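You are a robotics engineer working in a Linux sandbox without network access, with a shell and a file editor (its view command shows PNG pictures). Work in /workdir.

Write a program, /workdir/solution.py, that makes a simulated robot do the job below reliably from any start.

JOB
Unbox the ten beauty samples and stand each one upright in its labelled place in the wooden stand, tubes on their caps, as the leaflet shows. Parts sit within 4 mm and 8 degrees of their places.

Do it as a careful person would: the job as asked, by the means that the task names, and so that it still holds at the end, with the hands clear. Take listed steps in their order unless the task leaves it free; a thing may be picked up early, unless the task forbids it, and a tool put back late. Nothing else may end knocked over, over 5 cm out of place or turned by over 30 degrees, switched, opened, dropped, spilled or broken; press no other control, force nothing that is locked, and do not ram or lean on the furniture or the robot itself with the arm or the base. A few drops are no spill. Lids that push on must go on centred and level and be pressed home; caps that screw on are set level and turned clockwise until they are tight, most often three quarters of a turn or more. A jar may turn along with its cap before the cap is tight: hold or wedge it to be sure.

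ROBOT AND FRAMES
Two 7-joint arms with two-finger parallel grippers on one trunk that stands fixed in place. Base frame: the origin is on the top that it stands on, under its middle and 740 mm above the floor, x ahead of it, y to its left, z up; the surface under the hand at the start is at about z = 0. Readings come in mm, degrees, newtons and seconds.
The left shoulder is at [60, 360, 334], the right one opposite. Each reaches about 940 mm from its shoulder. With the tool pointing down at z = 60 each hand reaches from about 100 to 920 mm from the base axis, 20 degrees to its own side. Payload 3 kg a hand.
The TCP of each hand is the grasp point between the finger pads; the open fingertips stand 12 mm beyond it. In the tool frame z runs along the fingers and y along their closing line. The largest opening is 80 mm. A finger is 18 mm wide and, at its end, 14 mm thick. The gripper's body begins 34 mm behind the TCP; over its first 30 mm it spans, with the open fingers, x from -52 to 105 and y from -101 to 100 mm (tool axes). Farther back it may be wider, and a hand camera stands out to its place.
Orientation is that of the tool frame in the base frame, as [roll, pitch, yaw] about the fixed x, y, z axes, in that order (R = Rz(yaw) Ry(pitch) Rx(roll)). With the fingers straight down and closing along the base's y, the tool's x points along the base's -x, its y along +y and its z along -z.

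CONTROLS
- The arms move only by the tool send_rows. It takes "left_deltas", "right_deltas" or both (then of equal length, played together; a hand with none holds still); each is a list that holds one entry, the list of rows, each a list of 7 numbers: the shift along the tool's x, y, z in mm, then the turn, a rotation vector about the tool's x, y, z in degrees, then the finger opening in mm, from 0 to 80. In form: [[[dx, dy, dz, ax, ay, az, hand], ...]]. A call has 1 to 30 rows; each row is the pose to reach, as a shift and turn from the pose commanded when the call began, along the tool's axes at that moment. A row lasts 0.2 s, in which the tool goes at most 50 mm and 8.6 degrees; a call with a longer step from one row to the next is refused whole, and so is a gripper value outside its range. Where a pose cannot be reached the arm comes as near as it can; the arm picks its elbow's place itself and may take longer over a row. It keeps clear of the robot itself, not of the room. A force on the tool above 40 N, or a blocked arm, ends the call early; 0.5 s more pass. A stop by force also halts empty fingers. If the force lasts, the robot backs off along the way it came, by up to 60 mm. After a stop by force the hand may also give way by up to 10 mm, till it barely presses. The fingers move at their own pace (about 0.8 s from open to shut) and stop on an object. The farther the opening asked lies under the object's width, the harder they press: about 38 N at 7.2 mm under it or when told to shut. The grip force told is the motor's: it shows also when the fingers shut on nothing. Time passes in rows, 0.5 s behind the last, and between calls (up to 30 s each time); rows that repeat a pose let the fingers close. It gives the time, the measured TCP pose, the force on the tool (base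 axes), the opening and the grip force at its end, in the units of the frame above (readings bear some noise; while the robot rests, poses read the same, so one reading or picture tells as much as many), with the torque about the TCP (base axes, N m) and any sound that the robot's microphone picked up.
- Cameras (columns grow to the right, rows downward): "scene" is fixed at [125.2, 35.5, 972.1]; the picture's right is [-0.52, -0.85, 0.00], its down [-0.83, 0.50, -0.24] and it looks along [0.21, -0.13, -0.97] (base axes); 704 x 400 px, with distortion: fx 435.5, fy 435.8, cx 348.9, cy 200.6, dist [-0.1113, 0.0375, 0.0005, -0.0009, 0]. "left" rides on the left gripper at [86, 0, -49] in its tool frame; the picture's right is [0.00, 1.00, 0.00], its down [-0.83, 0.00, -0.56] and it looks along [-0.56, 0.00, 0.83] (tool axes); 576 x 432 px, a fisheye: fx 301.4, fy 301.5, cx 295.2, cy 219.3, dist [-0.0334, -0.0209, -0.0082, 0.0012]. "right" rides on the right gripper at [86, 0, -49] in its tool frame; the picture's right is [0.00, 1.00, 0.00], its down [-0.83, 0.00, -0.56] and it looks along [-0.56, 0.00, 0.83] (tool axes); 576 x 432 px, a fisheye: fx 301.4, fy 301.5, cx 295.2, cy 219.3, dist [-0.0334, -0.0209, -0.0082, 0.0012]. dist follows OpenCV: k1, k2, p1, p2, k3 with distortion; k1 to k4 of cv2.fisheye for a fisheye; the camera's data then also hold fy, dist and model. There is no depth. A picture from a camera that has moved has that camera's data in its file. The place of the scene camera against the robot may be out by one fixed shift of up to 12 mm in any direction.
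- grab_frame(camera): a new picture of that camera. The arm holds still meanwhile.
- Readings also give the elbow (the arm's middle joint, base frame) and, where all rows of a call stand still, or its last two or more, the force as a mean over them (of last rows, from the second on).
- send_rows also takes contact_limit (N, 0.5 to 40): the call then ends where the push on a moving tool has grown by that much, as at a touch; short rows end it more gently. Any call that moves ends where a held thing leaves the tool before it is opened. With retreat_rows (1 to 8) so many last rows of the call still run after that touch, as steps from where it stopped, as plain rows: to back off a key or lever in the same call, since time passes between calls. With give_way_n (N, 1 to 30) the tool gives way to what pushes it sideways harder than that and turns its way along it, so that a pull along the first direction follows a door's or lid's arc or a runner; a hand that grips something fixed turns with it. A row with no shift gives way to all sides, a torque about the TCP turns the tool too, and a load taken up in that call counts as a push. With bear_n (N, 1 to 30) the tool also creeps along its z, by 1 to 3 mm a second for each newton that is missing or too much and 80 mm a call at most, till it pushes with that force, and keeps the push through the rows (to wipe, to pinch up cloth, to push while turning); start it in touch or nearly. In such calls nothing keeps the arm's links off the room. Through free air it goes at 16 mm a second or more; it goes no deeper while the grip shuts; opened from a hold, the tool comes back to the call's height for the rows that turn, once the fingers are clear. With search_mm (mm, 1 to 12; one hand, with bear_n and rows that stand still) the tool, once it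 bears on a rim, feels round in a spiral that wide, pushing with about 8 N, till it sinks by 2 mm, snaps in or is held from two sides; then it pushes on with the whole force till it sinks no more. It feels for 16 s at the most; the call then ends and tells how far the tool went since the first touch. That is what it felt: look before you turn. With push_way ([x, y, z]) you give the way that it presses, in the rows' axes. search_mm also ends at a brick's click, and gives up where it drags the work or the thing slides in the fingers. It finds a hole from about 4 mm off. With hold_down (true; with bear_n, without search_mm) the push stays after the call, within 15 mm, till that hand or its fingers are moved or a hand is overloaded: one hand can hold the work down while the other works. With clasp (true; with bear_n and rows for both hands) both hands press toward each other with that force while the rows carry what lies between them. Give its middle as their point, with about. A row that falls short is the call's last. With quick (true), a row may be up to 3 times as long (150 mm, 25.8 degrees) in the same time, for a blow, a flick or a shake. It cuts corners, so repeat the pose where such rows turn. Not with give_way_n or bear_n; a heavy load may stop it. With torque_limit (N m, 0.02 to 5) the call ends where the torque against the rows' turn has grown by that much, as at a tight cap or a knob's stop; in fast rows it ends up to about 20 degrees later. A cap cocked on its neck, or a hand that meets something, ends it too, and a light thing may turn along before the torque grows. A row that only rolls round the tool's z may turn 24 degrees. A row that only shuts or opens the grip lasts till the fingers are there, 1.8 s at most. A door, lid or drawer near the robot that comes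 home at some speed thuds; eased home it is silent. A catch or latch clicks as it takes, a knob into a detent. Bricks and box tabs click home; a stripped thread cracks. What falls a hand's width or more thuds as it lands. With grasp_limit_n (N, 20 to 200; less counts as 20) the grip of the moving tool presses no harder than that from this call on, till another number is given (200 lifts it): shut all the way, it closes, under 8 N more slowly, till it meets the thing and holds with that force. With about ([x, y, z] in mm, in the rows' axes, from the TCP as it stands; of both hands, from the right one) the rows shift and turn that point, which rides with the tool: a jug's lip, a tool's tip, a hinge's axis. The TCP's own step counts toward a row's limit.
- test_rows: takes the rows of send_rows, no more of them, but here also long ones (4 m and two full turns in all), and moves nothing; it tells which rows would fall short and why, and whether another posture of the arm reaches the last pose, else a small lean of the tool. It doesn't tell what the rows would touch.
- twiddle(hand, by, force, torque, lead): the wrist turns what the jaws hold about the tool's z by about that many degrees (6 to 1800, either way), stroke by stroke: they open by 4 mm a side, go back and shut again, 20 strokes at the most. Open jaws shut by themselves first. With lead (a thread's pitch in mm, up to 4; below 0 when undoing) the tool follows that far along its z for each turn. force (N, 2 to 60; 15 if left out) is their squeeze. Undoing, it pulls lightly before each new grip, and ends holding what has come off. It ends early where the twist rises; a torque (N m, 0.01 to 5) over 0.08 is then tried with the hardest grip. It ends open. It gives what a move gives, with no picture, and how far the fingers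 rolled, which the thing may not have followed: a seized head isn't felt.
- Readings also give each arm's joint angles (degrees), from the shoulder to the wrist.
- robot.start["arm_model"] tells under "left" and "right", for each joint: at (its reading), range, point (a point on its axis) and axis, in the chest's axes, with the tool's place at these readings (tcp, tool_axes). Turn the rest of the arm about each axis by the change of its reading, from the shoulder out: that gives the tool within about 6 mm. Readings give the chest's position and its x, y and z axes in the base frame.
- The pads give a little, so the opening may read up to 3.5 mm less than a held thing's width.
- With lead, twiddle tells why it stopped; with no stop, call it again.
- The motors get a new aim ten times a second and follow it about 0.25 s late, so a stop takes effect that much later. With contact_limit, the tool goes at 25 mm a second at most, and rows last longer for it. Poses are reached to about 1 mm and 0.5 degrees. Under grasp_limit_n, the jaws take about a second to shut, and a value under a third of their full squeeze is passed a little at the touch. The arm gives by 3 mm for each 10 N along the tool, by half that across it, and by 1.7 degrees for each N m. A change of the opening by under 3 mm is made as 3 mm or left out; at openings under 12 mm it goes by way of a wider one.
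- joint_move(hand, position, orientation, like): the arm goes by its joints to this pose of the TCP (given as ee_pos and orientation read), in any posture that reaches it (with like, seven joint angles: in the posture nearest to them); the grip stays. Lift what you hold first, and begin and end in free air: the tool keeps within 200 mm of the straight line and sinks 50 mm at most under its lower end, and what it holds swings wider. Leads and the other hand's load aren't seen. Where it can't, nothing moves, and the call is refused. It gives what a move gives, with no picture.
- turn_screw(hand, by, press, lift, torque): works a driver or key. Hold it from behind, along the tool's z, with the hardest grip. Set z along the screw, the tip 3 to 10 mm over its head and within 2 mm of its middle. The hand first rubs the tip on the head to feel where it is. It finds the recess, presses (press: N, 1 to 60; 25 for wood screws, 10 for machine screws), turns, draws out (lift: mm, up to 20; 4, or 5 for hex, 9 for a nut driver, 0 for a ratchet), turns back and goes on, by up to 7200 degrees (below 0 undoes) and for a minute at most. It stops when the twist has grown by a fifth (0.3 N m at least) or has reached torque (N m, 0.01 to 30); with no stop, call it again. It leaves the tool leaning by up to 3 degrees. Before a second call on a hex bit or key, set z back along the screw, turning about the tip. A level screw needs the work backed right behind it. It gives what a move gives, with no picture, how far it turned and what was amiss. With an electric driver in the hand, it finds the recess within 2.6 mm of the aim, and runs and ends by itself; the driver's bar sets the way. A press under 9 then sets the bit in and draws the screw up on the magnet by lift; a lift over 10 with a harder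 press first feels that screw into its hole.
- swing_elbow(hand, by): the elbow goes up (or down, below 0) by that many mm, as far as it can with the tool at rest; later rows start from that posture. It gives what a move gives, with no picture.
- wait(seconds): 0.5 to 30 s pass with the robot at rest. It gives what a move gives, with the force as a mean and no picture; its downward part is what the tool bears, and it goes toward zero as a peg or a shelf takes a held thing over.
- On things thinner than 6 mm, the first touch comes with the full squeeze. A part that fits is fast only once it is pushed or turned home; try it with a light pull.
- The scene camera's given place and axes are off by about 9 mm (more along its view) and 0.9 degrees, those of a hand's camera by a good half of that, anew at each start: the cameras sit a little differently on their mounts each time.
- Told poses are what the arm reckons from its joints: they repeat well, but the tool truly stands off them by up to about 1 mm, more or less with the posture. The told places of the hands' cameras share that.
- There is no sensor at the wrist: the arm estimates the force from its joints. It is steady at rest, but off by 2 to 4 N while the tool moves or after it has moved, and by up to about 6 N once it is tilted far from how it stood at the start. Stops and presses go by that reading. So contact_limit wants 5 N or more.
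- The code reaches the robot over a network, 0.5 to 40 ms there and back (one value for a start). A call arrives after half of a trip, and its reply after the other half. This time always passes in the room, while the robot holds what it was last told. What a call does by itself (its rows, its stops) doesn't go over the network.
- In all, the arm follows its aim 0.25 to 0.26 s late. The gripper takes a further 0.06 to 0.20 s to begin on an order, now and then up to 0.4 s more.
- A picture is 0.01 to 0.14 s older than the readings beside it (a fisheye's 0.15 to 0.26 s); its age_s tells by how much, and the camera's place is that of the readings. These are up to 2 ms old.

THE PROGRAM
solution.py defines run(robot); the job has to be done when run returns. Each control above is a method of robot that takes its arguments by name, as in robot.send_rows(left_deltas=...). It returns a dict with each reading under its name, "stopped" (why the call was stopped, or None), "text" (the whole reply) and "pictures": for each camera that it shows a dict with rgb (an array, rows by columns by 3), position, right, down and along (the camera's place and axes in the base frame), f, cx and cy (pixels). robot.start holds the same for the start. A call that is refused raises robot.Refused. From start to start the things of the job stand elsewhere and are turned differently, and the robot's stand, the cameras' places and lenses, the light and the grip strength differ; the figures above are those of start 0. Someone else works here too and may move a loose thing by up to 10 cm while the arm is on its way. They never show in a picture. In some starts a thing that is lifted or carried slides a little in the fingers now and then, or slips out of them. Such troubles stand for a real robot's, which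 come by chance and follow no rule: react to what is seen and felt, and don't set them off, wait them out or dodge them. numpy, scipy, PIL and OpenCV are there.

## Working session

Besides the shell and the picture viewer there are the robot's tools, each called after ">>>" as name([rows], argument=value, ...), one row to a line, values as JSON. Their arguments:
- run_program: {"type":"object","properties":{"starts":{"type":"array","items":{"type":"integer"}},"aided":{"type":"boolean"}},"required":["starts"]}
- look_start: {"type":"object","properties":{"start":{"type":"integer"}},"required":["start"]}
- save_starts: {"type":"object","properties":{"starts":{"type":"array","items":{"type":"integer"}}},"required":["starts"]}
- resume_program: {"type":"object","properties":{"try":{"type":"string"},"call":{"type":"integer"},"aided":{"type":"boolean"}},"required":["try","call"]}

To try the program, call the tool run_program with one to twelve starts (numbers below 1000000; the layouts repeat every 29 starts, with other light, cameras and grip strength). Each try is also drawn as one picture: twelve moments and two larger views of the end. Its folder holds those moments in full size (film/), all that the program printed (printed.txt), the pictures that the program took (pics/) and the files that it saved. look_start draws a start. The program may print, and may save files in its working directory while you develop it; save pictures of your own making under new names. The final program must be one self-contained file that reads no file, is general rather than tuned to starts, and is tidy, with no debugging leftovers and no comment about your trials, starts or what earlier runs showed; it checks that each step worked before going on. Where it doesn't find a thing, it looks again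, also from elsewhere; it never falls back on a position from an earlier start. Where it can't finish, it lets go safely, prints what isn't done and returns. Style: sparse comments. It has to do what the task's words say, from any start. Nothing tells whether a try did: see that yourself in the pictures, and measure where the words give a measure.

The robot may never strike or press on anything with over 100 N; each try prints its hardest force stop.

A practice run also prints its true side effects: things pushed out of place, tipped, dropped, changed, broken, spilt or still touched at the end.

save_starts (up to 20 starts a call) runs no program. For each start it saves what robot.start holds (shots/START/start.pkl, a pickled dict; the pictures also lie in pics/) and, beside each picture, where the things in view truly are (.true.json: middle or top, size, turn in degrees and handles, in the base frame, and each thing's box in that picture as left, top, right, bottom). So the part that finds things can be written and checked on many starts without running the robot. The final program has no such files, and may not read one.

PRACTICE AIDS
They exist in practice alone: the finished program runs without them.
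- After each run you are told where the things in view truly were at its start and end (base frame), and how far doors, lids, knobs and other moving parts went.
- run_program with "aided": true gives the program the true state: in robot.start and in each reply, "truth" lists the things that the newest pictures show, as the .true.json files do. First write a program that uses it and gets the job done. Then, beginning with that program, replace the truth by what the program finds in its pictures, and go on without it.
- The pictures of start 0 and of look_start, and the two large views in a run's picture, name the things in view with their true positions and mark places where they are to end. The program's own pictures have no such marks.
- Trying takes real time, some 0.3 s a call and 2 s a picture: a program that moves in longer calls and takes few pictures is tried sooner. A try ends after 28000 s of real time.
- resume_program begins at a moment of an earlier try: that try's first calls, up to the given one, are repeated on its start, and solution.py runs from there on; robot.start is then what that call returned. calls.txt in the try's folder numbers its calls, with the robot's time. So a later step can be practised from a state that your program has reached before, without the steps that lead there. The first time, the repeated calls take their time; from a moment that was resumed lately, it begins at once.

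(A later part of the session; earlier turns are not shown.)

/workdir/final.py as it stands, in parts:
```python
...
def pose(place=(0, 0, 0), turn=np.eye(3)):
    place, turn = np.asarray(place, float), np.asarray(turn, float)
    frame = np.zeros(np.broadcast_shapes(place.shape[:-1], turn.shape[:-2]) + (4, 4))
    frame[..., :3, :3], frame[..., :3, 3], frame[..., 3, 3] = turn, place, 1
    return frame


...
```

```bash
cd /workdir; cat > dev/tr.sh <<'E'
# usage: tr.sh run from to [width] [grep]
awk -v a=$2 -v b=$3 '($1+0>=a && $1+0<=b) {on=1} ($1+0>b) {on=0} on' runs/$1/trace.txt | grep -E "${5:-.}" | sed -e 's/swing<travel<//; s/the commanded pose.*//; s/  */ /g; s/\[ /[/g; s/ \]/]/g; s/\(\.[0-9][0-9]\)[0-9]*/\1/g; s/set_fingers/sf/' | cut -c1-${4:-170}
E
bash dev/tr.sh 014_start31 42 175 175 | grep -v -E "joint? .*arrange|sf<snap"
```

```text
44 PIC 11 l snap<look<around<survey
 fit survey box v12 e0.73 c0.59 s0.03 n3973 [0.3 5.7 0.9 -0.1 -0. 0.3] at[354.8 125.7 17.9] err[-1.2 0.7 0.9] tilt0/0
 fit survey large sachet v12 e0.97 c0.62 s0.20 n639 [0.3 -0. -0.1 0.2 0.5 -0.1] at[445.1 210.8 54.6] err[-0.9 0.8 0.6] tilt1/0
 fit survey small sachet v12 e0.94 c0.68 s0.10 n819 [0.2 -0.1 -0.1 0. 0.8 0.5] at[445. 30.7 45.] err[-1. 0.7 1.] tilt1/0
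 fit survey shampoo can v12 e0.86 c0.81 s0.35 n974 [0.4 0.1 -0.5 0.2 0.3 0.9] at[443.2 117.9 57.5] err[-0.8 0.9 0.5] tilt0/0
 fit survey mask tube v12 e0.93 c0.81 s0.06 n1211 [-0.1 -0. 0.3 -1.3 -1.2 -0.] at[293.6 215.7 34.] err[-1.4 0.7 1.] tilt98/99
 fit survey hand cream v12 e0.91 c0.84 s0.10 n1772 [0.4 -0.2 0.2 -0.7 -0.4 0.2] at[293.2 37.5 33.2] err[-0.8 0.5 1.2] tilt99/99
 fit survey nail polish v12 e0.88 c0.58 s0.32 n928 [0.4 -0.1 -0.4 -0.2 -0.2 -1.5] at[383.2 25.6 38.8] err[-0.8 0.6 0.8] tilt0/0
 fit survey scent vial v12 e0.81 c0.64 s0.12 n515 [-0. -0. 0.8 0.2 0.3 0.3] at[384.8 225.7 37.4] err[-1.2 0.7 1.4] tilt0/0
 fit survey lipstick v12 e0.93 c0.56 s0.02 n786 [0. -0. -0.6 0.1 0.2 0.1] at[382.9 90.7 39.4] err[-1.1 0.7 0.4] tilt0/0
 fit survey lip balm v12 e0.95 c0.77 s0.21 n315 [-0.1 -0.1 -0.5 -0.1 1.3 1.1] at[382.7 160.6 23.3] err[-1.3 0.6 0.3] tilt1/0
 fit survey serum carton v12 e0.97 c0.78 s0.30 n1148 [0.7 -0.1 0.4 0.2 0. -0.] at[292.6 125.6 35.3] err[-0.4 0.6 1.3] tilt90/90
 == plan_take large sachet -> r[90 0 88 0 0] 0.0s
50 PIC 12 r snap<take
51 t79.6 send r go<take p[446.1 210.7 162.7] q[45 36 13 93 -9 52 -29] F[0.7, -0.6, 0.5] op15.3 
53 PIC 13 r snap<sight<take
 fit review<sight<take large sachet v1 e0.64 c0.51 s0.08 n269 [0.9 -2.2 0.6 -0.4 -0.7 -0.1] at[446. 208.6 55.2] err[0. -1.4 1.2] tilt0/0
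 fit sight<take large sachet v1 e0.64 c0.51 s0.09 n276 [0.7 -2. 0.8 -0.2 -0.6 0.2] at[445.8 208.7 55.4] err[-0.2 -1.3 1.4] tilt0/0
 fit sight<take large sachet v1 e0.62 c0.63 s0.09 n280 [0.2 1.7 0.8 -0. 0. 0.2] at[445.3 212.4 55.3] err[-0.7 2.4 1.3] tilt1/0
54 t81.8 send r go<take p[445.8 212.9 132.9] q[45 39 13 93 -10 50 -28] F[-0.1, -0.1, 1.4] op15.3 
55 t84.2 send r go<close_on<take p[445.9 212.6 93.7] q[46 43 12 92 -11 46 -28] F[-0.1, -0.4, 0.9] op15.3 
56 t85.1 send r sf<close_on<take p[445.8 212.6 93.7] q[46 43 12 92 -11 46 -28] F[-0.2, -0.3, 1.2] op5.5 
57 t87.4 send r rise<take p[445.4 212.3 253.2] q[44 30 15 89 -8 62 -30] F[0.5, 0.3, -0.4] op5.5 
59 PIC 14 r snap<take
 fit measure_hold<take large sachet v1 e0.75 c0.84 s0.25 n283 [0.4 0.7 2.1 0.6 0.5 -0.2] at[444.7 211.5 212.8] err[-0.3 1.5 -0.2] tilt1/0
 fit measure_hold<take large sachet v1 e0.76 c0.82 s0.25 n280 [-0.6 0.8 3.6 0.8 2.5 -0.2] at[444.7 211.2 211.4] err[-0.3 1.2 -1.6] tilt3/0
 fit measure_hold<take large sachet v1 e0.71 c0.90 s0.24 n285 [-1. 1. 4. 0.7 18.2 -1.5] at[444.3 211.2 210.9] err[-0.7 1.2 -2.1] tilt3/0
 fit measure_hold<take large sachet v1 e0.77 c0.82 s0.24 n279 [-1.2 0.8 4. 0.8 -12. -0.3] at[444.7 211.6 211.] err[-0.3 1.6 -2.] tilt3/0
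 fit measure_hold<take large sachet v1 e0.75 c0.83 s0.25 n283 [0.6 0.7 2.4 0.7 30.3 -0.] at[444.7 211.5 212.5] err[-0.3 1.5 -0.5] tilt0/0
 fit measure_hold<take large sachet v1 e0.76 c0.84 s0.24 n286 [-1.7 0.9 5. 0.8 -26.6 -0.5] at[444.7 211.8 210.] err[-0.3 1.8 -3.] tilt3/0
 fit measure_hold<take large sachet v1 e0.70 c0.74 s0.22 n271 [18.7 0.4 10.5 0.6 16.8 -0.8] at[444.5 214.4 210.6] err[-0.5 4.4 -2.4] tilt33/0
 fit measure_hold<take large sachet v1 e0.66 c0.76 s0.25 n298 [-16. 0.9 2.3 -0.5 -24.5 -1.6] at[444.5 211.9 216.3] err[-0.5 1.9 3.3] tilt26/0
 fit measure_hold<take large sachet v1 e0.76 c0.84 s0.24 n279 [-0.1 0. 0.1 -0. -0.1 -0.] at[444.6 212. 209.9] err[-0.4 2. -3.1] tilt3/0
 == plan_put right -> r[89.8 -0.5 90.1 0. -0.4] drop 0 0.0s
62 PIC 15 r snap<align<put
 fit review<align<put mask tube v1 e0.68 c0.58 s0.01 n60 [-0.3 0.2 0. -0. 0.1 -1.5] at[293.3 215.9 34.1] err[-1.7 0.9 1.1] tilt98/99
 fit measure_stand<align<put stand v1 e0.99 c0.91 s0.00 n455 [0.4 -1.4 -0.8 0. -0.1 -0.1] at[355.6 -220.6 22.2] err[-0.4 -0.6 -0.8] tilt0/0
 fit measure_hold<align<put large sachet v1 e0.70 c0.68 s0.12 n283 [-0. 0.1 1.4 0.3 0.4 -0.1] at[403.5 -121.1 213.6] err[-0.5 1.9 -1.4] tilt2/2
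 fit measure_hold<align<put large sachet v1 e0.70 c0.67 s0.13 n287 [0.4 0. 1.3 0.2 1. -0.1] at[403.5 -122. 213.8] err[-0.5 1. -1.2] tilt2/2
 fit measure_hold<align<put large sachet v1 e0.68 c0.71 s0.12 n287 [3.7 -0.3 1. -1. 2.1 -0.3] at[403. -115.6 214.9] err[-1. 7.4 -0.1] tilt13/2
 fit measure_hold<align<put large sachet v1 e0.70 c0.67 s0.12 n282 [-0.4 0.2 2. 0.3 -13.4 -0.2] at[403.4 -121.6 213.] err[-0.6 1.4 -2.] tilt2/2
 fit measure_hold<align<put large sachet v1 e0.67 c0.55 s0.18 n257 [5.4 -0.2 -2.8 -1.9 -8.6 -0.9] at[402.6 -101.1 226.4] err[-1.4 21.9 11.4] tilt39/2
 fit measure_hold<align<put large sachet v1 e0.68 c0.63 s0.12 n283 [-4.6 0.3 1.2 0.6 -23.5 -0.1] at[403.5 -120.8 214.2] err[-0.5 2.2 -0.8] tilt7/2
 fit measure_hold<align<put large sachet v1 e0.69 c0.74 s0.06 n277 [13.9 0.7 34.3 0.6 -5.4 1.2] at[402.9 -101.2 197.7] err[-1.1 21.8 -17.3] tilt55/2
 fit measure_hold<align<put large sachet v1 e0.71 c0.62 s0.16 n277 [-10.9 0.6 3.5 -0.1 -31.6 -1.1] at[403.2 -122.6 213.8] err[-0.8 0.4 -1.2] tilt18/2
 fit measure_hold<align<put large sachet v1 e0.72 c0.78 s0.06 n273 [0.9 -0.2 4.1 -0.3 -3.6 0.1] at[402.8 -98.4 194.9] err[-1.2 24.6 -20.1] tilt59/2
!!! the large sachet has slid in the fingers
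63 t94.8 send r rise p[404.9 -120.7 282.5] q[25 -18 9 145 6 54 -60] F[0.3, 0.0, 0.6] op5.5 
 == plan_put right -> r[90.5 58.5 99.9 34.4 -21.] drop 0 0.0s
66 PIC 16 r snap<align<put
 fit measure_stand<align<put stand v1 e0.98 c0.89 s0.00 n657 [-0.4 0.4 0.2 -0. 0.1 -0.] at[355.2 -220.2 23.2] err[-0.8 -0.2 0.2] tilt0/0
 fit measure_hold<align<put large sachet v1 e0.75 c0.92 s0.10 n280 [0.2 -0.1 4.3 0.4 -0.6 -0.3] at[404.8 -125.6 212.2] err[-1.2 -8.6 -31.8] tilt1/55
 fit measure_hold<align<put large sachet v1 e0.83 c0.93 s0.08 n265 [-6.6 0.1 6.4 0.6 2.8 0.1] at[404.7 -126.7 207.8] err[-1.3 -9.7 -36.2] tilt3/55
 fit measure_hold<align<put large sachet v1 e0.78 c0.76 s0.10 n263 [6.9 1.1 -1.7 0.8 9.1 -3.7] at[402.1 -119.2 217.8] err[-3.9 -2.2 -26.2] tilt7/55
 fit measure_hold<align<put large sachet v1 e0.76 c0.93 s0.13 n268 [-5.2 0.2 7.8 0.5 -15.8 -0.2] at[404.4 -125.6 205.7] err[-1.6 -8.6 -38.3] tilt1/55
 fit measure_hold<align<put large sachet v1 e0.78 c0.97 s0.09 n291 [10.9 1.2 11.5 2.8 17.7 -2.6] at[403.5 -126.2 210.7] err[-2.5 -9.2 -33.3] tilt13/55
 fit measure_hold<align<put large sachet v1 e0.80 c0.92 s0.08 n270 [-3.4 -0.2 4.1 0.3 -26.4 0.3] at[404.8 -127. 212.3] err[-1.2 -10. -31.7] tilt3/55
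 fit measure_hold<align<put large sachet v1 e0.72 c0.93 s0.10 n297 [13.1 0.9 8.4 1.5 25.3 -0.6] at[403.5 -111.8 209.3] err[-2.5 5.2 -34.7] tilt25/55
 fit measure_hold<align<put large sachet v1 e0.81 c0.78 s0.10 n280 [-9.8 0.5 -3.7 -0.5 -24.3 -2.1] at[404.9 -131.7 230.7] err[-1.1 -14.7 -13.3] tilt26/55
 fit measure_hold<align<put large sachet v1 e0.83 c0.92 s0.08 n265 [-1.3 -0. 0.8 -0.1 0. 0.1] at[404.6 -126.8 206.4] err[-1.4 -9.8 -37.6] tilt3/55
!!! the large sachet has slid in the fingers
67 t99.7 send r rise p[406. -82.1 275.5] q[49 15 5 113 -31 104 -30] F[1.2, -0.9, -0.4] op5.2 
 == plan_put right -> r[90.1 55.7 110.4 34.6 -23.5] drop 0 0.0s
70 PIC 17 r snap<align<put
 fit measure_stand<align<put stand v1 e0.99 c0.87 s0.00 n681 [0. 0.1 0.1 -0. 0. 0.1] at[355.1 -220.1 23.1] err[-0.9 -0.1 0.1] tilt0/0
 fit measure_hold<align<put large sachet v1 e0.82 c0.92 s0.09 n275 [-1. 0. -0.2 0.2 0.7 -0.] at[404.6 -121.7 214.7] err[-1.4 -7.7 -38.3] tilt1/52
71 t103.2 send r go<put p[408.2 -80.7 170.8] q[43 24 9 115 -31 92 -26] F[1.4, -2.0, 0.7] op5.2 
73 PIC 18 r snap<align<put
 fit measure_stand<align<put stand v1 e0.99 c0.85 s0.00 n731 [0.2 -0.1 0.3 -0. -0. 0.] at[355.3 -220.2 23.3] err[-0.7 -0.2 0.3] tilt0/0
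 fit measure_hold<align<put large sachet v1 e0.76 c0.87 s0.13 n257 [-0.2 0.3 -0.2 0.5 0.7 0.3] at[404.2 -122.1 110.5] err[-1.8 -8.1 -37.5] tilt2/51
 fit measure_hold<align<put large sachet v1 e0.73 c0.94 s0.21 n259 [-1.5 1.4 -3.1 0.4 -8. -0.7] at[402.1 -109.4 105.6] err[-3.9 4.6 -42.4] tilt8/51
 fit measure_hold<align<put large sachet v1 e0.65 c0.88 s0.19 n271 [1.1 0.3 1.1 -0.6 0.9 -2.] at[400.6 -107.2 102.5] err[-5.4 6.8 -45.5] tilt15/51
 fit measure_hold<align<put large sachet v1 e0.75 c0.90 s0.11 n272 [-2.9 0.4 1.9 0.2 -15.8 -0.2] at[403.2 -120.8 106.1] err[-2.8 -6.8 -41.9] tilt3/51
 fit measure_hold<align<put large sachet v1 e0.67 c0.90 s0.19 n288 [7.2 1.1 2. 0.3 10.3 -1.] at[401.5 -104.5 104.7] err[-4.5 9.5 -43.3] tilt20/51
 fit measure_hold<align<put large sachet v1 e0.72 c0.85 s0.19 n326 [-4.4 0.3 2.2 0.4 -17.2 -0.7] at[404.4 -133.6 115.9] err[-1.6 -19.6 -32.1] tilt13/51
 fit measure_hold<align<put large sachet v1 e0.64 c0.64 s0.16 n279 [4.1 0.4 4.6 -0.2 17.7 -2.] at[399.9 -88.9 98.6] err[-6.1 25.1 -49.4] tilt32/51
 fit measure_hold<align<put large sachet v1 e0.72 c0.79 s0.13 n273 [-17.5 0.9 1.6 0.6 -16. -1.6] at[405.8 -140.1 128.3] err[-0.2 -26.1 -19.7] tilt34/51
 fit measure_hold<align<put large sachet v1 e0.76 c0.91 s0.13 n274 [-0.3 -0. 0.5 -0.1 -0.4 -0.1] at[403. -120.5 105.3] err[-3. -6.5 -42.7] tilt3/51
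74 t106.2 send r go<put p[408.3 -80.4 161.2] q[42 25 9 115 -30 91 -26] F[1.4, -1.7, 0.4] op5.2 
75 t109.1 send r lower<put p[408.6 -81. 136.7] q[42 28 9 115 -31 89 -25] F[0.1, 0.1, 1.2] op5.2 
 == lower right -> 0.11 1.3s
76 t110.0 send r sf<release<put p[408.6 -81. 136.7] q[42 28 9 115 -31 89 -25] F[0.1, 0.0, 1.0] op14.3 
77 t111.7 send r rise<release<put p[408.7 -80.6 187.6] q[42 22 10 115 -30 94 -28] F[1.2, 0.3, 1.0] op14.3 
79 PIC 19 r snap<put
 fit measure_stand<put stand v1 e0.97 c0.82 s0.00 n763 [0. 0. 0.4 -0. -0. 0.] at[355.3 -220.1 23.4] err[-0.7 -0.1 0.4] tilt0/0
 fit inspect<put large sachet v1 e0.77 c0.68 s0.31 n287 [1.3 -1.5 -1.1 -0.8 3. -0.] at[404.7 -122.9 75.1] err[-0.3 -24.9 -4.9] tilt6/68
 == plan_take small sachet -> r[90 0 70 0 0] 0.0s
82 PIC 20 r snap<take
83 t117.2 send r go<take p[445.8 30.7 144.9] q[38 17 7 127 -3 37 -43] F[-0.7, -0.4, 0.4] op14.3 
85 PIC 21 r snap<sight<take
 fit sight<take small sachet v1 e0.85 c0.52 s0.00 n264 [1.1 -2.2 0.3 0. -1.5 -1.1] at[446.1 28.5 45.3] err[0.1 -1.5 1.3] tilt1/0
86 t119.4 send r go<take p[445.8 28.8 115.3] q[39 20 6 128 -5 32 -41] F[-1.3, -0.7, 1.7] op14.3 
87 t121.9 send r go<close_on<take p[446. 28.3 75.6] q[41 25 4 128 -4 27 -41] F[0.0, 0.7, 2.3] op14.3 
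88 t123.1 send r sf<close_on<take p[446. 28.4 75.9] q[42 25 3 128 -5 27 -41] F[0.3, 1.0, 3.1] op4.0 
89 t125.4 send r rise<take p[446. 27.9 234.9] q[39 7 6 126 -2 47 -43] F[-0.4, -1.3, 2.5] op4.0 
91 PIC 22 r snap<take
 fit measure_hold<take small sachet v1 e0.66 c0.70 s0.14 n284 [-1.2 0.1 2.1 -1.8 0.3 -1.3] at[445.3 29.3 202.5] err[-0.7 -0.7 -0.5] tilt1/1
 fit measure_hold<take small sachet v1 e0.80 c0.57 s0.11 n282 [-0.7 0.4 4. -1.2 -1.3 -0.1] at[445.4 29.7 200.6] err[-0.6 -0.3 -2.4] tilt1/1
 fit measure_hold<take small sachet v1 e0.82 c0.55 s0.08 n292 [6.1 0.6 9.2 -1. 0.4 0.8] at[445.5 29.8 196.4] err[-0.5 -0.2 -6.6] tilt15/1
 fit measure_hold<take small sachet v1 e0.82 c0.59 s0.09 n284 [-2.2 0.5 5.7 -1.2 -15.3 0.] at[445.4 30.6 198.9] err[-0.6 0.6 -4.1] tilt1/1
 fit measure_hold<take small sachet v1 e0.82 c0.58 s0.08 n293 [8.1 0.6 9.3 -1.1 13. 0.5] at[445.4 28.9 196.6] err[-0.6 -1.1 -6.4] tilt17/1
 fit measure_hold<take small sachet v1 e0.80 c0.55 s0.10 n282 [-5.8 0.4 5. -1.2 -22.4 0.] at[445.4 30.1 199.9] err[-0.6 0.1 -3.1] tilt8/1
 fit measure_hold<take small sachet v1 e0.75 c0.57 s0.19 n319 [0.4 0.6 17.6 -0.1 2.4 1.] at[446.4 50. 196.8] err[0.4 20. -6.2] tilt47/1
 fit measure_hold<take small sachet v1 e0.69 c0.58 s0.23 n279 [-14. 0.5 0.4 -0.9 -26.2 -0.1] at[445.5 30.1 206.7] err[-0.5 0.1 3.7] tilt24/1
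 fit measure_hold<take small sachet v1 e0.83 c0.59 s0.08 n292 [0.1 -0. 0. -0. 0. -0.] at[445.4 28.8 196.6] err[-0.6 -1.2 -6.4] tilt17/1
 == plan_put right -> r[270.9 17. 76.5 3.1 -10.1] drop 0 0.0s
94 PIC 23 r snap<align<put
 fit measure_stand<align<put stand v1 e0.99 c0.89 s0.00 n716 [0.5 0.5 0. -0. 0. -0.1] at[355.8 -219.6 23.] err[-0.2 0.4 0.] tilt0/0
 fit measure_hold<align<put small sachet v1 e0.86 c0.78 s0.10 n287 [-0.2 0. -1.8 0.2 0.8 -0.3] at[404.3 -208. 206.6] err[0.3 2. -4.4] tilt2/16
95 t133.3 send r go<put p[404.9 -217.6 134.6] q[4 -6 17 160 40 28 75] F[-0.4, -0.8, 2.1] op4.0 
97 PIC 24 r snap<align<put
 fit measure_stand<align<put stand v1 e0.96 c0.89 s0.01 n585 [-0. -0.2 0.3 -0.1 -0.1 0.1] at[355.8 -219.8 23.3] err[-0.2 0.2 0.3] tilt0/0
 fit measure_hold<align<put small sachet v1 e0.80 c0.70 s0.12 n287 [0.5 -0. -0.7 -0.1 1.2 -0.5] at[403.8 -206.7 101.] err[-0.2 3.3 -3.] tilt3/16
98 t135.7 send r go<put p[404.8 -217.3 124.1] q[4 -3 18 160 39 26 76] F[0.1, -0.8, 2.0] op4.0 
99 t138.2 send r lower<put p[405.6 -218.6 108.9] q[4 0 18 160 41 23 74] F[-0.1, -2.2, 2.1] op4.0 stopped in row 10 (right hand): CONTACT; 
 == lower right -> 8.86 1.0s
100 t139.2 send r go<put p[404.1 -217.3 134.5] q[4 -6 18 160 38 28 78] F[0.5, 0.3, 2.3] op4.0 
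102 PIC 25 r snap<align<put
 fit measure_stand<align<put stand v1 e0.95 c0.90 s0.01 n580 [0. 0.3 0.5 -0.1 -0.1 -0.] at[355.9 -219.5 23.5] err[-0.1 0.5 0.5] tilt0/0
 fit measure_hold<align<put small sachet v1 e0.72 c0.74 s0.16 n293 [0.3 -0. 2.7 0.7 -0.3 -0.6] at[402.5 -206.2 97.8] err[0.5 3.8 -6.2] tilt3/15
 fit measure_hold<align<put small sachet v1 e0.76 c0.48 s0.17 n290 [-5.8 -0. 2.3 -0.5 -17. -0.] at[403.1 -222.4 95.1] err[1.1 -12.4 -8.9] tilt17/15
 fit measure_hold<align<put small sachet v1 e0.73 c0.58 s0.15 n275 [-8.2 0. -1.4 0.4 -5.2 -0.4] at[402.9 -227.6 98.2] err[0.9 -17.6 -5.8] tilt20/15
 fit measure_hold<align<put small sachet v1 e0.73 c0.79 s0.21 n373 [-9.5 -0. -5.3 -0.8 -24.6 -0.9] at[403.7 -223.4 101.8] err[1.7 -13.4 -2.2] tilt10/15
 fit measure_hold<align<put small sachet v1 e0.82 c0.77 s0.13 n279 [11.9 -0.2 20.5 1.3 -16.1 0.6] at[401.3 -217.9 86.7] err[-0.7 -7.9 -17.3] tilt46/15
 fit measure_hold<align<put small sachet v1 e0.68 c0.75 s0.17 n285 [-11.6 0.3 -1.4 1.2 -14.3 -0.5] at[402.7 -209.7 102.8] err[0.7 0.3 -1.2] tilt16/15
 fit measure_hold<align<put small sachet v1 e0.71 c0.65 s0.13 n270 [-2.4 0.1 4.4 -0.5 7.4 -0.2] at[403.4 -233.9 97.5] err[1.4 -23.9 -6.5] tilt43/15
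 fit measure_hold<align<put small sachet v1 e0.65 c0.78 s0.15 n375 [-17.6 0. -2. -0.6 -38.5 -0.7] at[403.2 -217.9 100.5] err[1.2 -7.9 -3.5] tilt12/15
 fit measure_hold<align<put small sachet v1 e0.65 c0.74 s0.13 n270 [0.7 -0. 0.1 0. -2.1 0.] at[401.3 -218.9 86.8] err[-0.7 -8.9 -17.2] tilt48/15
103 t142.0 send r go<put p[404.5 -218.4 127.] q[4 -4 18 160 40 26 76] F[0.0, 0.4, 3.3] op4.0 
104 t144.7 send r lower<put p[404.9 -217.7 108.8] q[5 0 18 160 42 22 74] F[-0.5, -1.9, 4.6] op4.0 stopped in row 11 (right hand): CONTACT; 
 == lower right -> 6.23 1.2s
105 t145.7 send r sf<release<put p[404.8 -217.7 108.7] q[5 0 18 160 42 22 74] F[-0.3, -1.3, 2.9] op14.1 
106 t147.4 send r rise<release<put p[404.8 -218.4 180.2] q[3 -15 17 160 34 36 82] F[-0.7, -0.5, 0.9] op14.1 
108 PIC 26 r snap<put
 fit measure_stand<put stand v1 e0.98 c0.86 s0.01 n689 [-0.3 0.1 0.4 -0. -0.1 -0.1] at[355.6 -219.4 23.4] err[-0.4 0.6 0.4] tilt0/0
 fit inspect<put small sachet v1 e0.81 c0.90 s0.47 n251 [-0.5 2.4 -0.1 2.3 0.8 -1.4] at[403.3 -204.9 66.4] err[-1.7 9.1 -7.6] tilt4/22
111 PIC 27 r snap<look<around<find
114 PIC 28 r snap<look<around<find
 fit identify<find small sachet v2 e0.36 c0.00 s0.04 n96 [5.9 -2.5 0.2 0. 0.9 -0.1] at[450.7 28.3 45.4] err[45.7 242.3 -28.6] tilt1/22
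 fit identify<find small sachet v2 e0.88 c0.98 s0.43 n272 [-0.5 -0.9 -4.9 21.2 3.3 -2.5] at[403.3 -208.2 61.6] err[-1.7 5.8 -12.4] tilt22/22
 fit identify<find small sachet v2 e0.55 c0.97 s0.55 n283 [-3.4 0.9 -0.7 0.1 -4.9 0.3] at[400.2 -206.4 65.8] err[-4.8 7.6 -8.2] tilt2/22
 fit identify<find small sachet v2 e0.55 c0.96 s0.57 n282 [-3.3 1.2 -0.4 0.1 -4.3 -43.6] at[400.3 -206. 66.] err[-4.7 8. -8.] tilt2/22
 fit identify<find small sachet v2 e0.33 c0.80 s0.49 n328 [-0.7 2.3 0.2 -1.7 4. -8.4] at[402.9 -205. 66.7] err[-2.1 9. -7.3] tilt7/22
 fit identify<find small sachet v2 e0.53 c0.91 s0.54 n278 [1.4 1.2 -1.1 5. -1. 30.8] at[405. -206.1 65.3] err[-0. 7.9 -8.7] tilt4/22
 fit search<identify<find small sachet v2 e0.55 c0.94 s0.94 n190 [-3.5 -5.5 -7.2 6.6 -8.2 21.4] at[416.5 -70.5 32.8] err[11.5 143.5 -41.2] tilt10/22
 fit search<identify<find small sachet v2 e0.55 c0.80 s0.42 n438 [6.9 6.7 1.2 3.6 4.4 7.1] at[396.9 -123.3 87.2] err[-8.1 90.7 13.2] tilt6/22
 fit search<identify<find small sachet v2 e0.77 c0.86 s0.13 n167 [9.8 -3.4 -1.6 21.4 14.8 17.7] at[434.8 -48.4 38.4] err[29.8 165.6 -35.6] tilt26/22
 fit search<identify<find small sachet v2 e0.64 c0.61 s0.35 n272 [0. -2.4 -5.7 5.9 -20.4 3.9] at[445. -27.4 34.3] err[40. 186.6 -39.7] tilt21/22
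 fit search<identify<find small sachet v2 e0.72 c0.48 s0.30 n70 [-0. -11.9 -27. 22.7 -11.1 -26.1] at[420. 418.1 13.] err[15. 632.1 -61.] tilt25/22
 fit search<identify<find small sachet v2 e0.54 c0.39 s0.27 n123 [1.8 1.3 1.3 -3.6 11.9 -13.4] at[401.8 236.3 65.3] err[-3.2 450.3 -8.7] tilt12/22
 == plan_take small sachet -> r[90 0 70 0 0] 0.0s
117 PIC 29 r snap<take
118 t162.4 send r go<take p[406. -219.4 159.4] q[6 -9 11 159 42 37 74] F[-1.1, -1.4, 1.1] op14.5 
120 PIC 30 r snap<sight<take
 fit sight<take small sachet v1 e0.92 c0.95 s0.22 n196 [1.1 -8.1 0.5 1.1 1.6 -0.6] at[404.4 -216.2 62.1] err[-0.6 -2.2 -11.9] tilt23/22
!!! the small sachet has been moved
121 t165.0 send r rise p[406.6 -218.8 181.6] q[6 -13 11 159 40 40 76] F[-1.2, -1.1, 0.8] op14.5 
124 PIC 31 r snap<look<around<find
127 PIC 32 r snap<look<around<find
 fit identify<find small sachet v2 e0.28 c0.00 s0.01 n79 [0.5 -0.4 0. 0.5 0.4 0.9] at[445.4 30.4 45.2] err[40.4 244.4 -28.8] tilt1/22
 fit identify<find small sachet v2 e0.87 c0.98 s0.44 n270 [-1.2 8.4 -0.6 -1.2 -1.3 0.1] at[403.2 -207.8 61.5] err[-1.8 6.2 -12.5] tilt22/22
 fit identify<find small sachet v2 e0.56 c0.94 s0.57 n280 [-3.8 1.4 -0.6 0.6 -3. 1.9] at[399.8 -205.9 65.8] err[-5.2 8.1 -8.2] tilt1/22
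 fit identify<find small sachet v2 e0.32 c0.89 s0.59 n321 [3.7 0.1 -0.2 -3.3 1. 2.] at[407.2 -207.2 66.3] err[2.2 6.8 -7.7] tilt5/22
 fit identify<find small sachet v2 e0.33 c0.80 s0.49 n329 [1.4 2.5 -0.4 -0.7 1.8 -6.1] at[404.9 -204.8 66.1] err[-0.1 9.2 -7.9] tilt4/22
 fit identify<find small sachet v2 e0.52 c0.91 s0.55 n283 [0.6 -1.5 -0.4 1.9 0.1 29.4] at[404.1 -208.8 66.] err[-0.9 5.2 -8.] tilt3/22
 fit search<identify<find small sachet v2 e0.51 c0.93 s0.93 n158 [2.7 -8.2 2.8 -5.7 -8. 28.1] at[417.7 -73.2 42.8] err[12.7 140.8 -31.2] tilt10/22
 fit search<identify<find small sachet v2 e0.39 c0.77 s0.67 n226 [5.7 6.7 0.3 -3.8 -14.7 1.8] at[445.7 -38.3 40.3] err[40.7 175.7 -33.7] tilt15/22
 fit search<identify<find small sachet v2 e0.72 c0.69 s0.20 n205 [2.9 0.8 -2.1 8.5 -21.2 9.6] at[442.9 -24.2 37.9] err[37.9 189.8 -36.1] tilt23/22
 fit search<identify<find small sachet v2 e0.66 c0.69 s0.33 n259 [-4.5 -1.5 2.1 -0.8 -20.2 27.8] at[440.5 -31.5 42.1] err[35.5 182.5 -31.9] tilt20/22
 fit search<identify<find small sachet v2 e0.55 c0.40 s0.27 n99 [-5.9 2.2 1.6 -4.4 19.4 -23.3] at[399.1 242.2 65.6] err[-5.9 456.2 -8.4] tilt20/22
 fit search<identify<find small sachet v2 e0.63 c0.52 s0.46 n76 [-7.8 1.6 0.1 -2.9 19.4 -2.7] at[407.2 311.6 40.1] err[2.2 525.6 -33.9] tilt20/22
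 == plan_take small sachet -> r[90 0 70 0 0] 0.0s
130 PIC 33 r snap<take
131 t178.8 send r go<take p[405.9 -219.3 159.5] q[5 -9 13 159 42 37 74] F[0.6, -1.9, 2.1] op13.9 
133 PIC 34 r snap<sight<take
 fit sight<take small sachet v1 e0.77 c0.89 s0.39 n250 [0.2 1.6 -0.4 -0.8 -0.3 -0.2] at[403.4 -206.3 61.1] err[-1.6 7.7 -12.9] tilt21/22
134 t180.9 send r go<take p[406.1 -216.9 128.8] q[6 -3 14 158 46 31 71] F[-1.7, -2.1, 2.0] op13.9 
135 t183.3 send r go<close_on<take p[406.4 -216.5 88.9] q[6 5 14 157 53 25 64] F[-1.1, -0.5, 3.0] op13.9 
136 t184.2 send r sf<close_on<take p[406.3 -216.5 89.] q[6 5 14 157 53 25 64] F[-1.5, -0.6, 3.1] op4.6 
137 t186.5 send r rise<take p[406.1 -217.2 240.9] q[3 -22 12 157 34 50 84] F[-0.4, 0.8, 1.8] op4.6 
139 PIC 35 r snap<take
 fit measure_hold<take small sachet v1 e0.81 c0.80 s0.12 n256 [-2.3 0.6 -6.9 0.1 -1.8 -0.4] at[404.6 -212. 217.8] err[-0.4 2. -7.2] tilt19/22
 fit measure_hold<take small sachet v1 e0.80 c0.85 s0.12 n258 [-4. 0.7 -7. -0.1 -5.4 -0.3] at[404.5 -215.4 216.8] err[-0.5 -1.4 -8.2] tilt16/22
 fit measure_hold<take small sachet v1 e0.72 c0.85 s0.14 n279 [-7.5 1.3 5.7 -0. 2.5 -1.1] at[403.7 -217.9 203.] err[-1.3 -3.9 -22.] tilt10/22
 fit measure_hold<take small sachet v1 e0.83 c0.84 s0.13 n252 [-5.6 0.7 -6.7 0.1 -15.7 -0.2] at[404.4 -214.5 216.7] err[-0.6 -0.5 -8.3] tilt20/22
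 fit measure_hold<take small sachet v1 e0.79 c0.84 s0.13 n364 [7.7 0.3 -4.1 0.1 7.1 -2.1] at[404.6 -212.6 217.2] err[-0.4 1.4 -7.8] tilt6/22
 fit measure_hold<take small sachet v1 e0.82 c0.85 s0.13 n236 [-11.1 0.9 -5.5 0.3 -24.9 -0.1] at[404.2 -216.4 214.9] err[-0.8 -2.4 -10.1] tilt26/22
 fit measure_hold<take small sachet v1 e0.83 c0.78 s0.29 n255 [13. 0. 21.4 -0.2 -20.3 0.8] at[402.2 -220.2 206.] err[-2.8 -6.2 -19.] tilt50/22
 fit measure_hold<take small sachet v1 e0.69 c0.71 s0.11 n257 [-14.3 2.3 -1.8 -0.5 -20.5 -2.5] at[405.8 -208.1 217.9] err[0.8 5.9 -7.1] tilt50/22
 fit measure_hold<take small sachet v1 e0.80 c0.80 s0.14 n212 [-0.4 0.2 -5.7 0.1 0.9 -0.4] at[405.2 -216.5 221.9] err[0.2 -2.5 -3.1] tilt21/22
 == plan_put right -> r[89.6 1.8 63.2 -0.1 2.6] drop 0 0.0s
142 PIC 36 r snap<align<put
 fit measure_stand<align<put stand v1 e0.99 c0.90 s0.00 n645 [-0.4 -1.1 -0.2 0. -0. 0.] at[355.2 -220.5 22.8] err[-0.8 -0.5 -0.2] tilt0/0
 fit measure_hold<align<put small sachet v1 e0.80 c0.74 s0.22 n246 [-0.4 -0.1 -0.8 0.1 0.5 0.2] at[403. -207.1 206.1] err[-1. 0.9 -6.9] tilt2/4
143 t195.1 send r go<put p[404.5 -211. 122.] q[24 -2 0 159 0 26 -66] F[0.1, 1.4, 1.4] op4.6 
145 PIC 37 r snap<align<put
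 fit review<align<put hand cream v1 e0.63 c0.58 s0.06 n68 [0.1 -0.5 -0. 0.1 -0. 0.8] at[293.2 37. 33.1] err[-0.8 0. 1.1] tilt99/99
 fit measure_stand<align<put stand v1 e0.93 c0.87 s0.01 n543 [0.4 -0. 0.8 0. -0.2 0.] at[355.6 -220.5 23.8] err[-0.4 -0.5 0.8] tilt0/0
 fit measure_hold<align<put small sachet v1 e0.80 c0.78 s0.17 n244 [-1.8 0. -0.5 -0.2 0.3 0.1] at[402.9 -206.4 100.1] err[-1.1 2.6 -6.9] tilt3/4
 fit measure_hold<align<put small sachet v1 e0.78 c0.78 s0.16 n226 [2.1 0.4 -5.4 0.4 -11.3 -1.1] at[403. -205.8 106.2] err[-1. 3.2 -0.8] tilt12/4
 fit measure_hold<align<put small sachet v1 e0.81 c0.82 s0.14 n225 [-1.4 -0.2 0.6 0.5 -3. 1.4] at[403.6 -199.9 101.] err[-0.4 9.1 -6.] tilt18/4
 fit measure_hold<align<put small sachet v1 e0.67 c0.78 s0.15 n267 [-13. 1.4 12.9 0.1 -4. -1.6] at[401.1 -199.6 86.4] err[-2.9 9.4 -20.6] tilt11/4
 fit measure_hold<align<put small sachet v1 e0.76 c0.74 s0.31 n241 [7.4 0.1 4.8 1.6 -9.1 -1.3] at[403.1 -202.1 101.9] err[-0.9 6.9 -5.1] tilt39/4
 fit measure_hold<align<put small sachet v1 e0.83 c0.77 s0.22 n200 [-9.2 -0.6 -2.5 -0.3 -12.8 0.7] at[403.5 -205.5 102.1] err[-0.5 3.5 -4.9] tilt17/4
 fit measure_hold<align<put small sachet v1 e0.82 c0.77 s0.14 n236 [10.1 0.1 7.9 1.6 8.6 -1.5] at[402.8 -204.2 99.5] err[-1.2 4.8 -7.5] tilt42/4
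 fit measure_hold<align<put small sachet v1 e0.77 c0.77 s0.29 n231 [-10.5 -0.5 -2.4 -0.2 -29.1 0.5] at[403.4 -205.7 102.3] err[-0.6 3.3 -4.7] tilt21/4
 fit measure_hold<align<put small sachet v1 e0.81 c0.82 s0.14 n219 [-0.3 0. 0.2 0. 0.1 0.1] at[403.6 -199.5 100.7] err[-0.4 9.5 -6.3] tilt18/4
146 t198.1 send r go<put p[405. -213.1 112.7] q[24 -1 0 159 0 24 -67] F[0.0, -0.2, 2.8] op4.6 
147 t200.5 send r lower<put p[405.4 -212.6 100.1] q[24 2 0 159 0 22 -67] F[-0.3, 0.0, 2.5] op4.6 stopped in row 9 (right hand): CONTACT; 
 == lower right -> 11.66 1.2s
148 t201.4 send r go<put p[403.8 -213.3 122.6] q[23 -3 0 159 0 26 -67] F[-0.4, -1.5, 0.6] op4.6 
150 PIC 38 r snap<align<put
 fit review<align<put hand cream v1 e0.64 c0.56 s0.05 n63 [-0.3 -1.2 -0.2 0. 0.2 -0.4] at[292.9 36.3 33.] err[-1.1 -0.7 1.] tilt99/99
 fit measure_stand<align<put stand v1 e0.93 c0.86 s0.01 n543 [-0.2 -0. 0.9 -0. -0.2 -0.] at[355.5 -220.6 23.9] err[-0.5 -0.6 0.9] tilt0/0
 fit measure_hold<align<put small sachet v1 e0.80 c0.75 s0.17 n206 [0.2 0.3 -5.6 0.2 1.6 -0.6] at[402.4 -209.2 106.] err[-0.6 1.8 -1.] tilt3/3
!!! the small sachet has slid in the fingers
151 t204.6 send r rise p[403.9 -213.6 223.2] q[23 -19 0 156 0 46 -67] F[0.1, 0.6, 1.1] op4.6 
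 == plan_put right -> None 0.0s
 == plan_meeting right -> None 0.1s
 == plan_rest right -> r[89.3 -0.5 56.4 0. 4.4] drop 0 1.2s
154 PIC 39 r snap<set_down
 fit measure_hold<set_down small sachet v1 e0.85 c0.85 s0.15 n207 [-0.6 0. -2.4 -0. -0.6 0.] at[359.2 -470.1 207.3] err[-2.8 0.9 1.3] tilt1/1
155 t212.1 send r go<set_down p[364.4 -472.5 68.2] q[17 4 -32 168 16 8 -165] F[-0.8, -0.9, 1.6] op4.6 
156 t214.4 send r lower<set_down p[363.8 -473.2 55.5] q[6 8 -20 167 24 6 -172] F[-0.6, -0.2, -0.1] op4.6 stopped in row 9 (right hand): CONTACT; 
 == lower right -> 5.65 1.3s
157 t215.4 send r sf<release<set_down p[363.8 -473.2 55.5] q[6 8 -20 167 24 6 -172] F[-0.4, -0.1, 0.0] op14.7 
158 t217.7 send r rise<release<set_down p[364.2 -474. 177.5] q[9 -26 -35 168 -26 37 -137] F[-0.2, 0.4, 0.2] op14.7 
161 PIC 40 r snap<look<around<find
164 PIC 41 r snap<look<around<find
 fit identify<find small sachet v2 e0.00 c0.00 s0.00 n0 [0. 0. 0. 0. 0. 0.] at[444.8 30.8 45.1] err[82.8 501.8 5.1] tilt0/0
 fit identify<find small sachet v2 e0.92 c0.86 s0.14 n530 [1.3 -0.9 0.8 -0.2 0.4 -0.5] at[361.3 -470.9 40.8] err[-0.7 0.1 0.8] tilt0/0
 fit identify<find small sachet v2 e0.46 c0.13 s0.24 n59 [2.7 -0. 0.5 -1.6 0.5 20.1] at[406. -208.5 67.5] err[44. 262.5 27.5] tilt3/0
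 fit identify<find small sachet v2 e0.47 c0.13 s0.24 n60 [2.7 0.3 0.7 -2.3 -0.8 -24.1] at[406. -208.1 67.6] err[44. 262.9 27.6] tilt2/0
 fit identify<find small sachet v2 e0.35 c0.14 s0.21 n56 [-2.9 0.8 0. -0.3 0.1 1.6] at[400.5 -207.6 67.] err[38.5 263.4 27.] tilt2/0
 fit identify<find small sachet v2 e0.36 c0.16 s0.22 n63 [2.3 -1. -0.1 0.3 2.5 -12.9] at[405.7 -209.4 66.9] err[43.7 261.6 26.9] tilt5/0
 fit search<identify<find small sachet v2 e0.92 c0.86 s0.14 n530 [1.3 -0.9 0.8 -0.3 0.4 -5.5] at[361.3 -470.9 40.8] err[-0.7 0.1 0.8] tilt0/0
 fit search<identify<find small sachet v2 e0.70 c0.34 s0.21 n255 [-12.1 14. -2.9 18. -6.2 2.8] at[517.9 -251. 37.1] err[155.9 220. -2.9] tilt19/0
 fit search<identify<find small sachet v2 e0.51 c0.84 s0.73 n101 [11.1 18.3 3.3 -17.9 -41.1 -0.8] at[706.1 -671.7 43.3] err[344.1 -200.7 3.3] tilt45/0
 fit search<identify<find small sachet v2 e0.92 c0.61 s0.45 n126 [-0. 6.7 -4.3 -2.3 -52.2 -0.8] at[695. -603.3 35.7] err[333. -132.3 -4.3] tilt52/0
 fit search<identify<find small sachet v2 e0.53 c0.82 s0.58 n102 [11.7 10.1 7.2 -9.4 -25.7 -8.] at[706.7 -639.9 47.2] err[344.7 -168.9 7.2] tilt27/0
 fit search<identify<find small sachet v2 e0.91 c0.58 s0.33 n92 [-3.2 -0.2 -0.9 9.2 -20.6 -15.] at[441.8 -155.2 39.1] err[79.8 315.8 -0.9] tilt22/0
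 == plan_take small sachet -> r[90 -10 70 0 0] 0.1s
167 PIC 42 r snap<take
168 t234.5 send r go<take p[361.7 -470.9 140.8] q[-15 -12 -7 164 4 38 -159] F[0.3, -0.6, 0.9] op14.5 
170 PIC 43 r snap<sight<take
 fit sight<take small sachet v1 e0.80 c0.87 s0.11 n315 [1.4 -1.6 0.7 0.1 -0.9 0.2] at[362.7 -472.5 41.5] err[0.7 -1.5 1.5] tilt1/0
171 t236.7 send r go<take p[362.8 -472.4 111.4] q[-14 -6 -7 164 7 30 -162] F[-0.2, 0.9, 0.4] op14.5 
172 t239.1 send r go<close_on<take p[362.2 -472.4 71.5] q[-13 3 -7 164 12 22 -166] F[0.7, 0.7, 1.9] op14.5 
173 t240.2 send r sf<close_on<take p[362.2 -472.5 71.6] q[-13 3 -7 164 12 22 -166] F[0.7, 0.6, 1.8] op4.0 
174 t242.7 send r rise<take p[362.1 -472.9 235.3] q[-17 -27 -5 160 2 56 -158] F[-1.3, -0.7, 1.7] op4.0 
```

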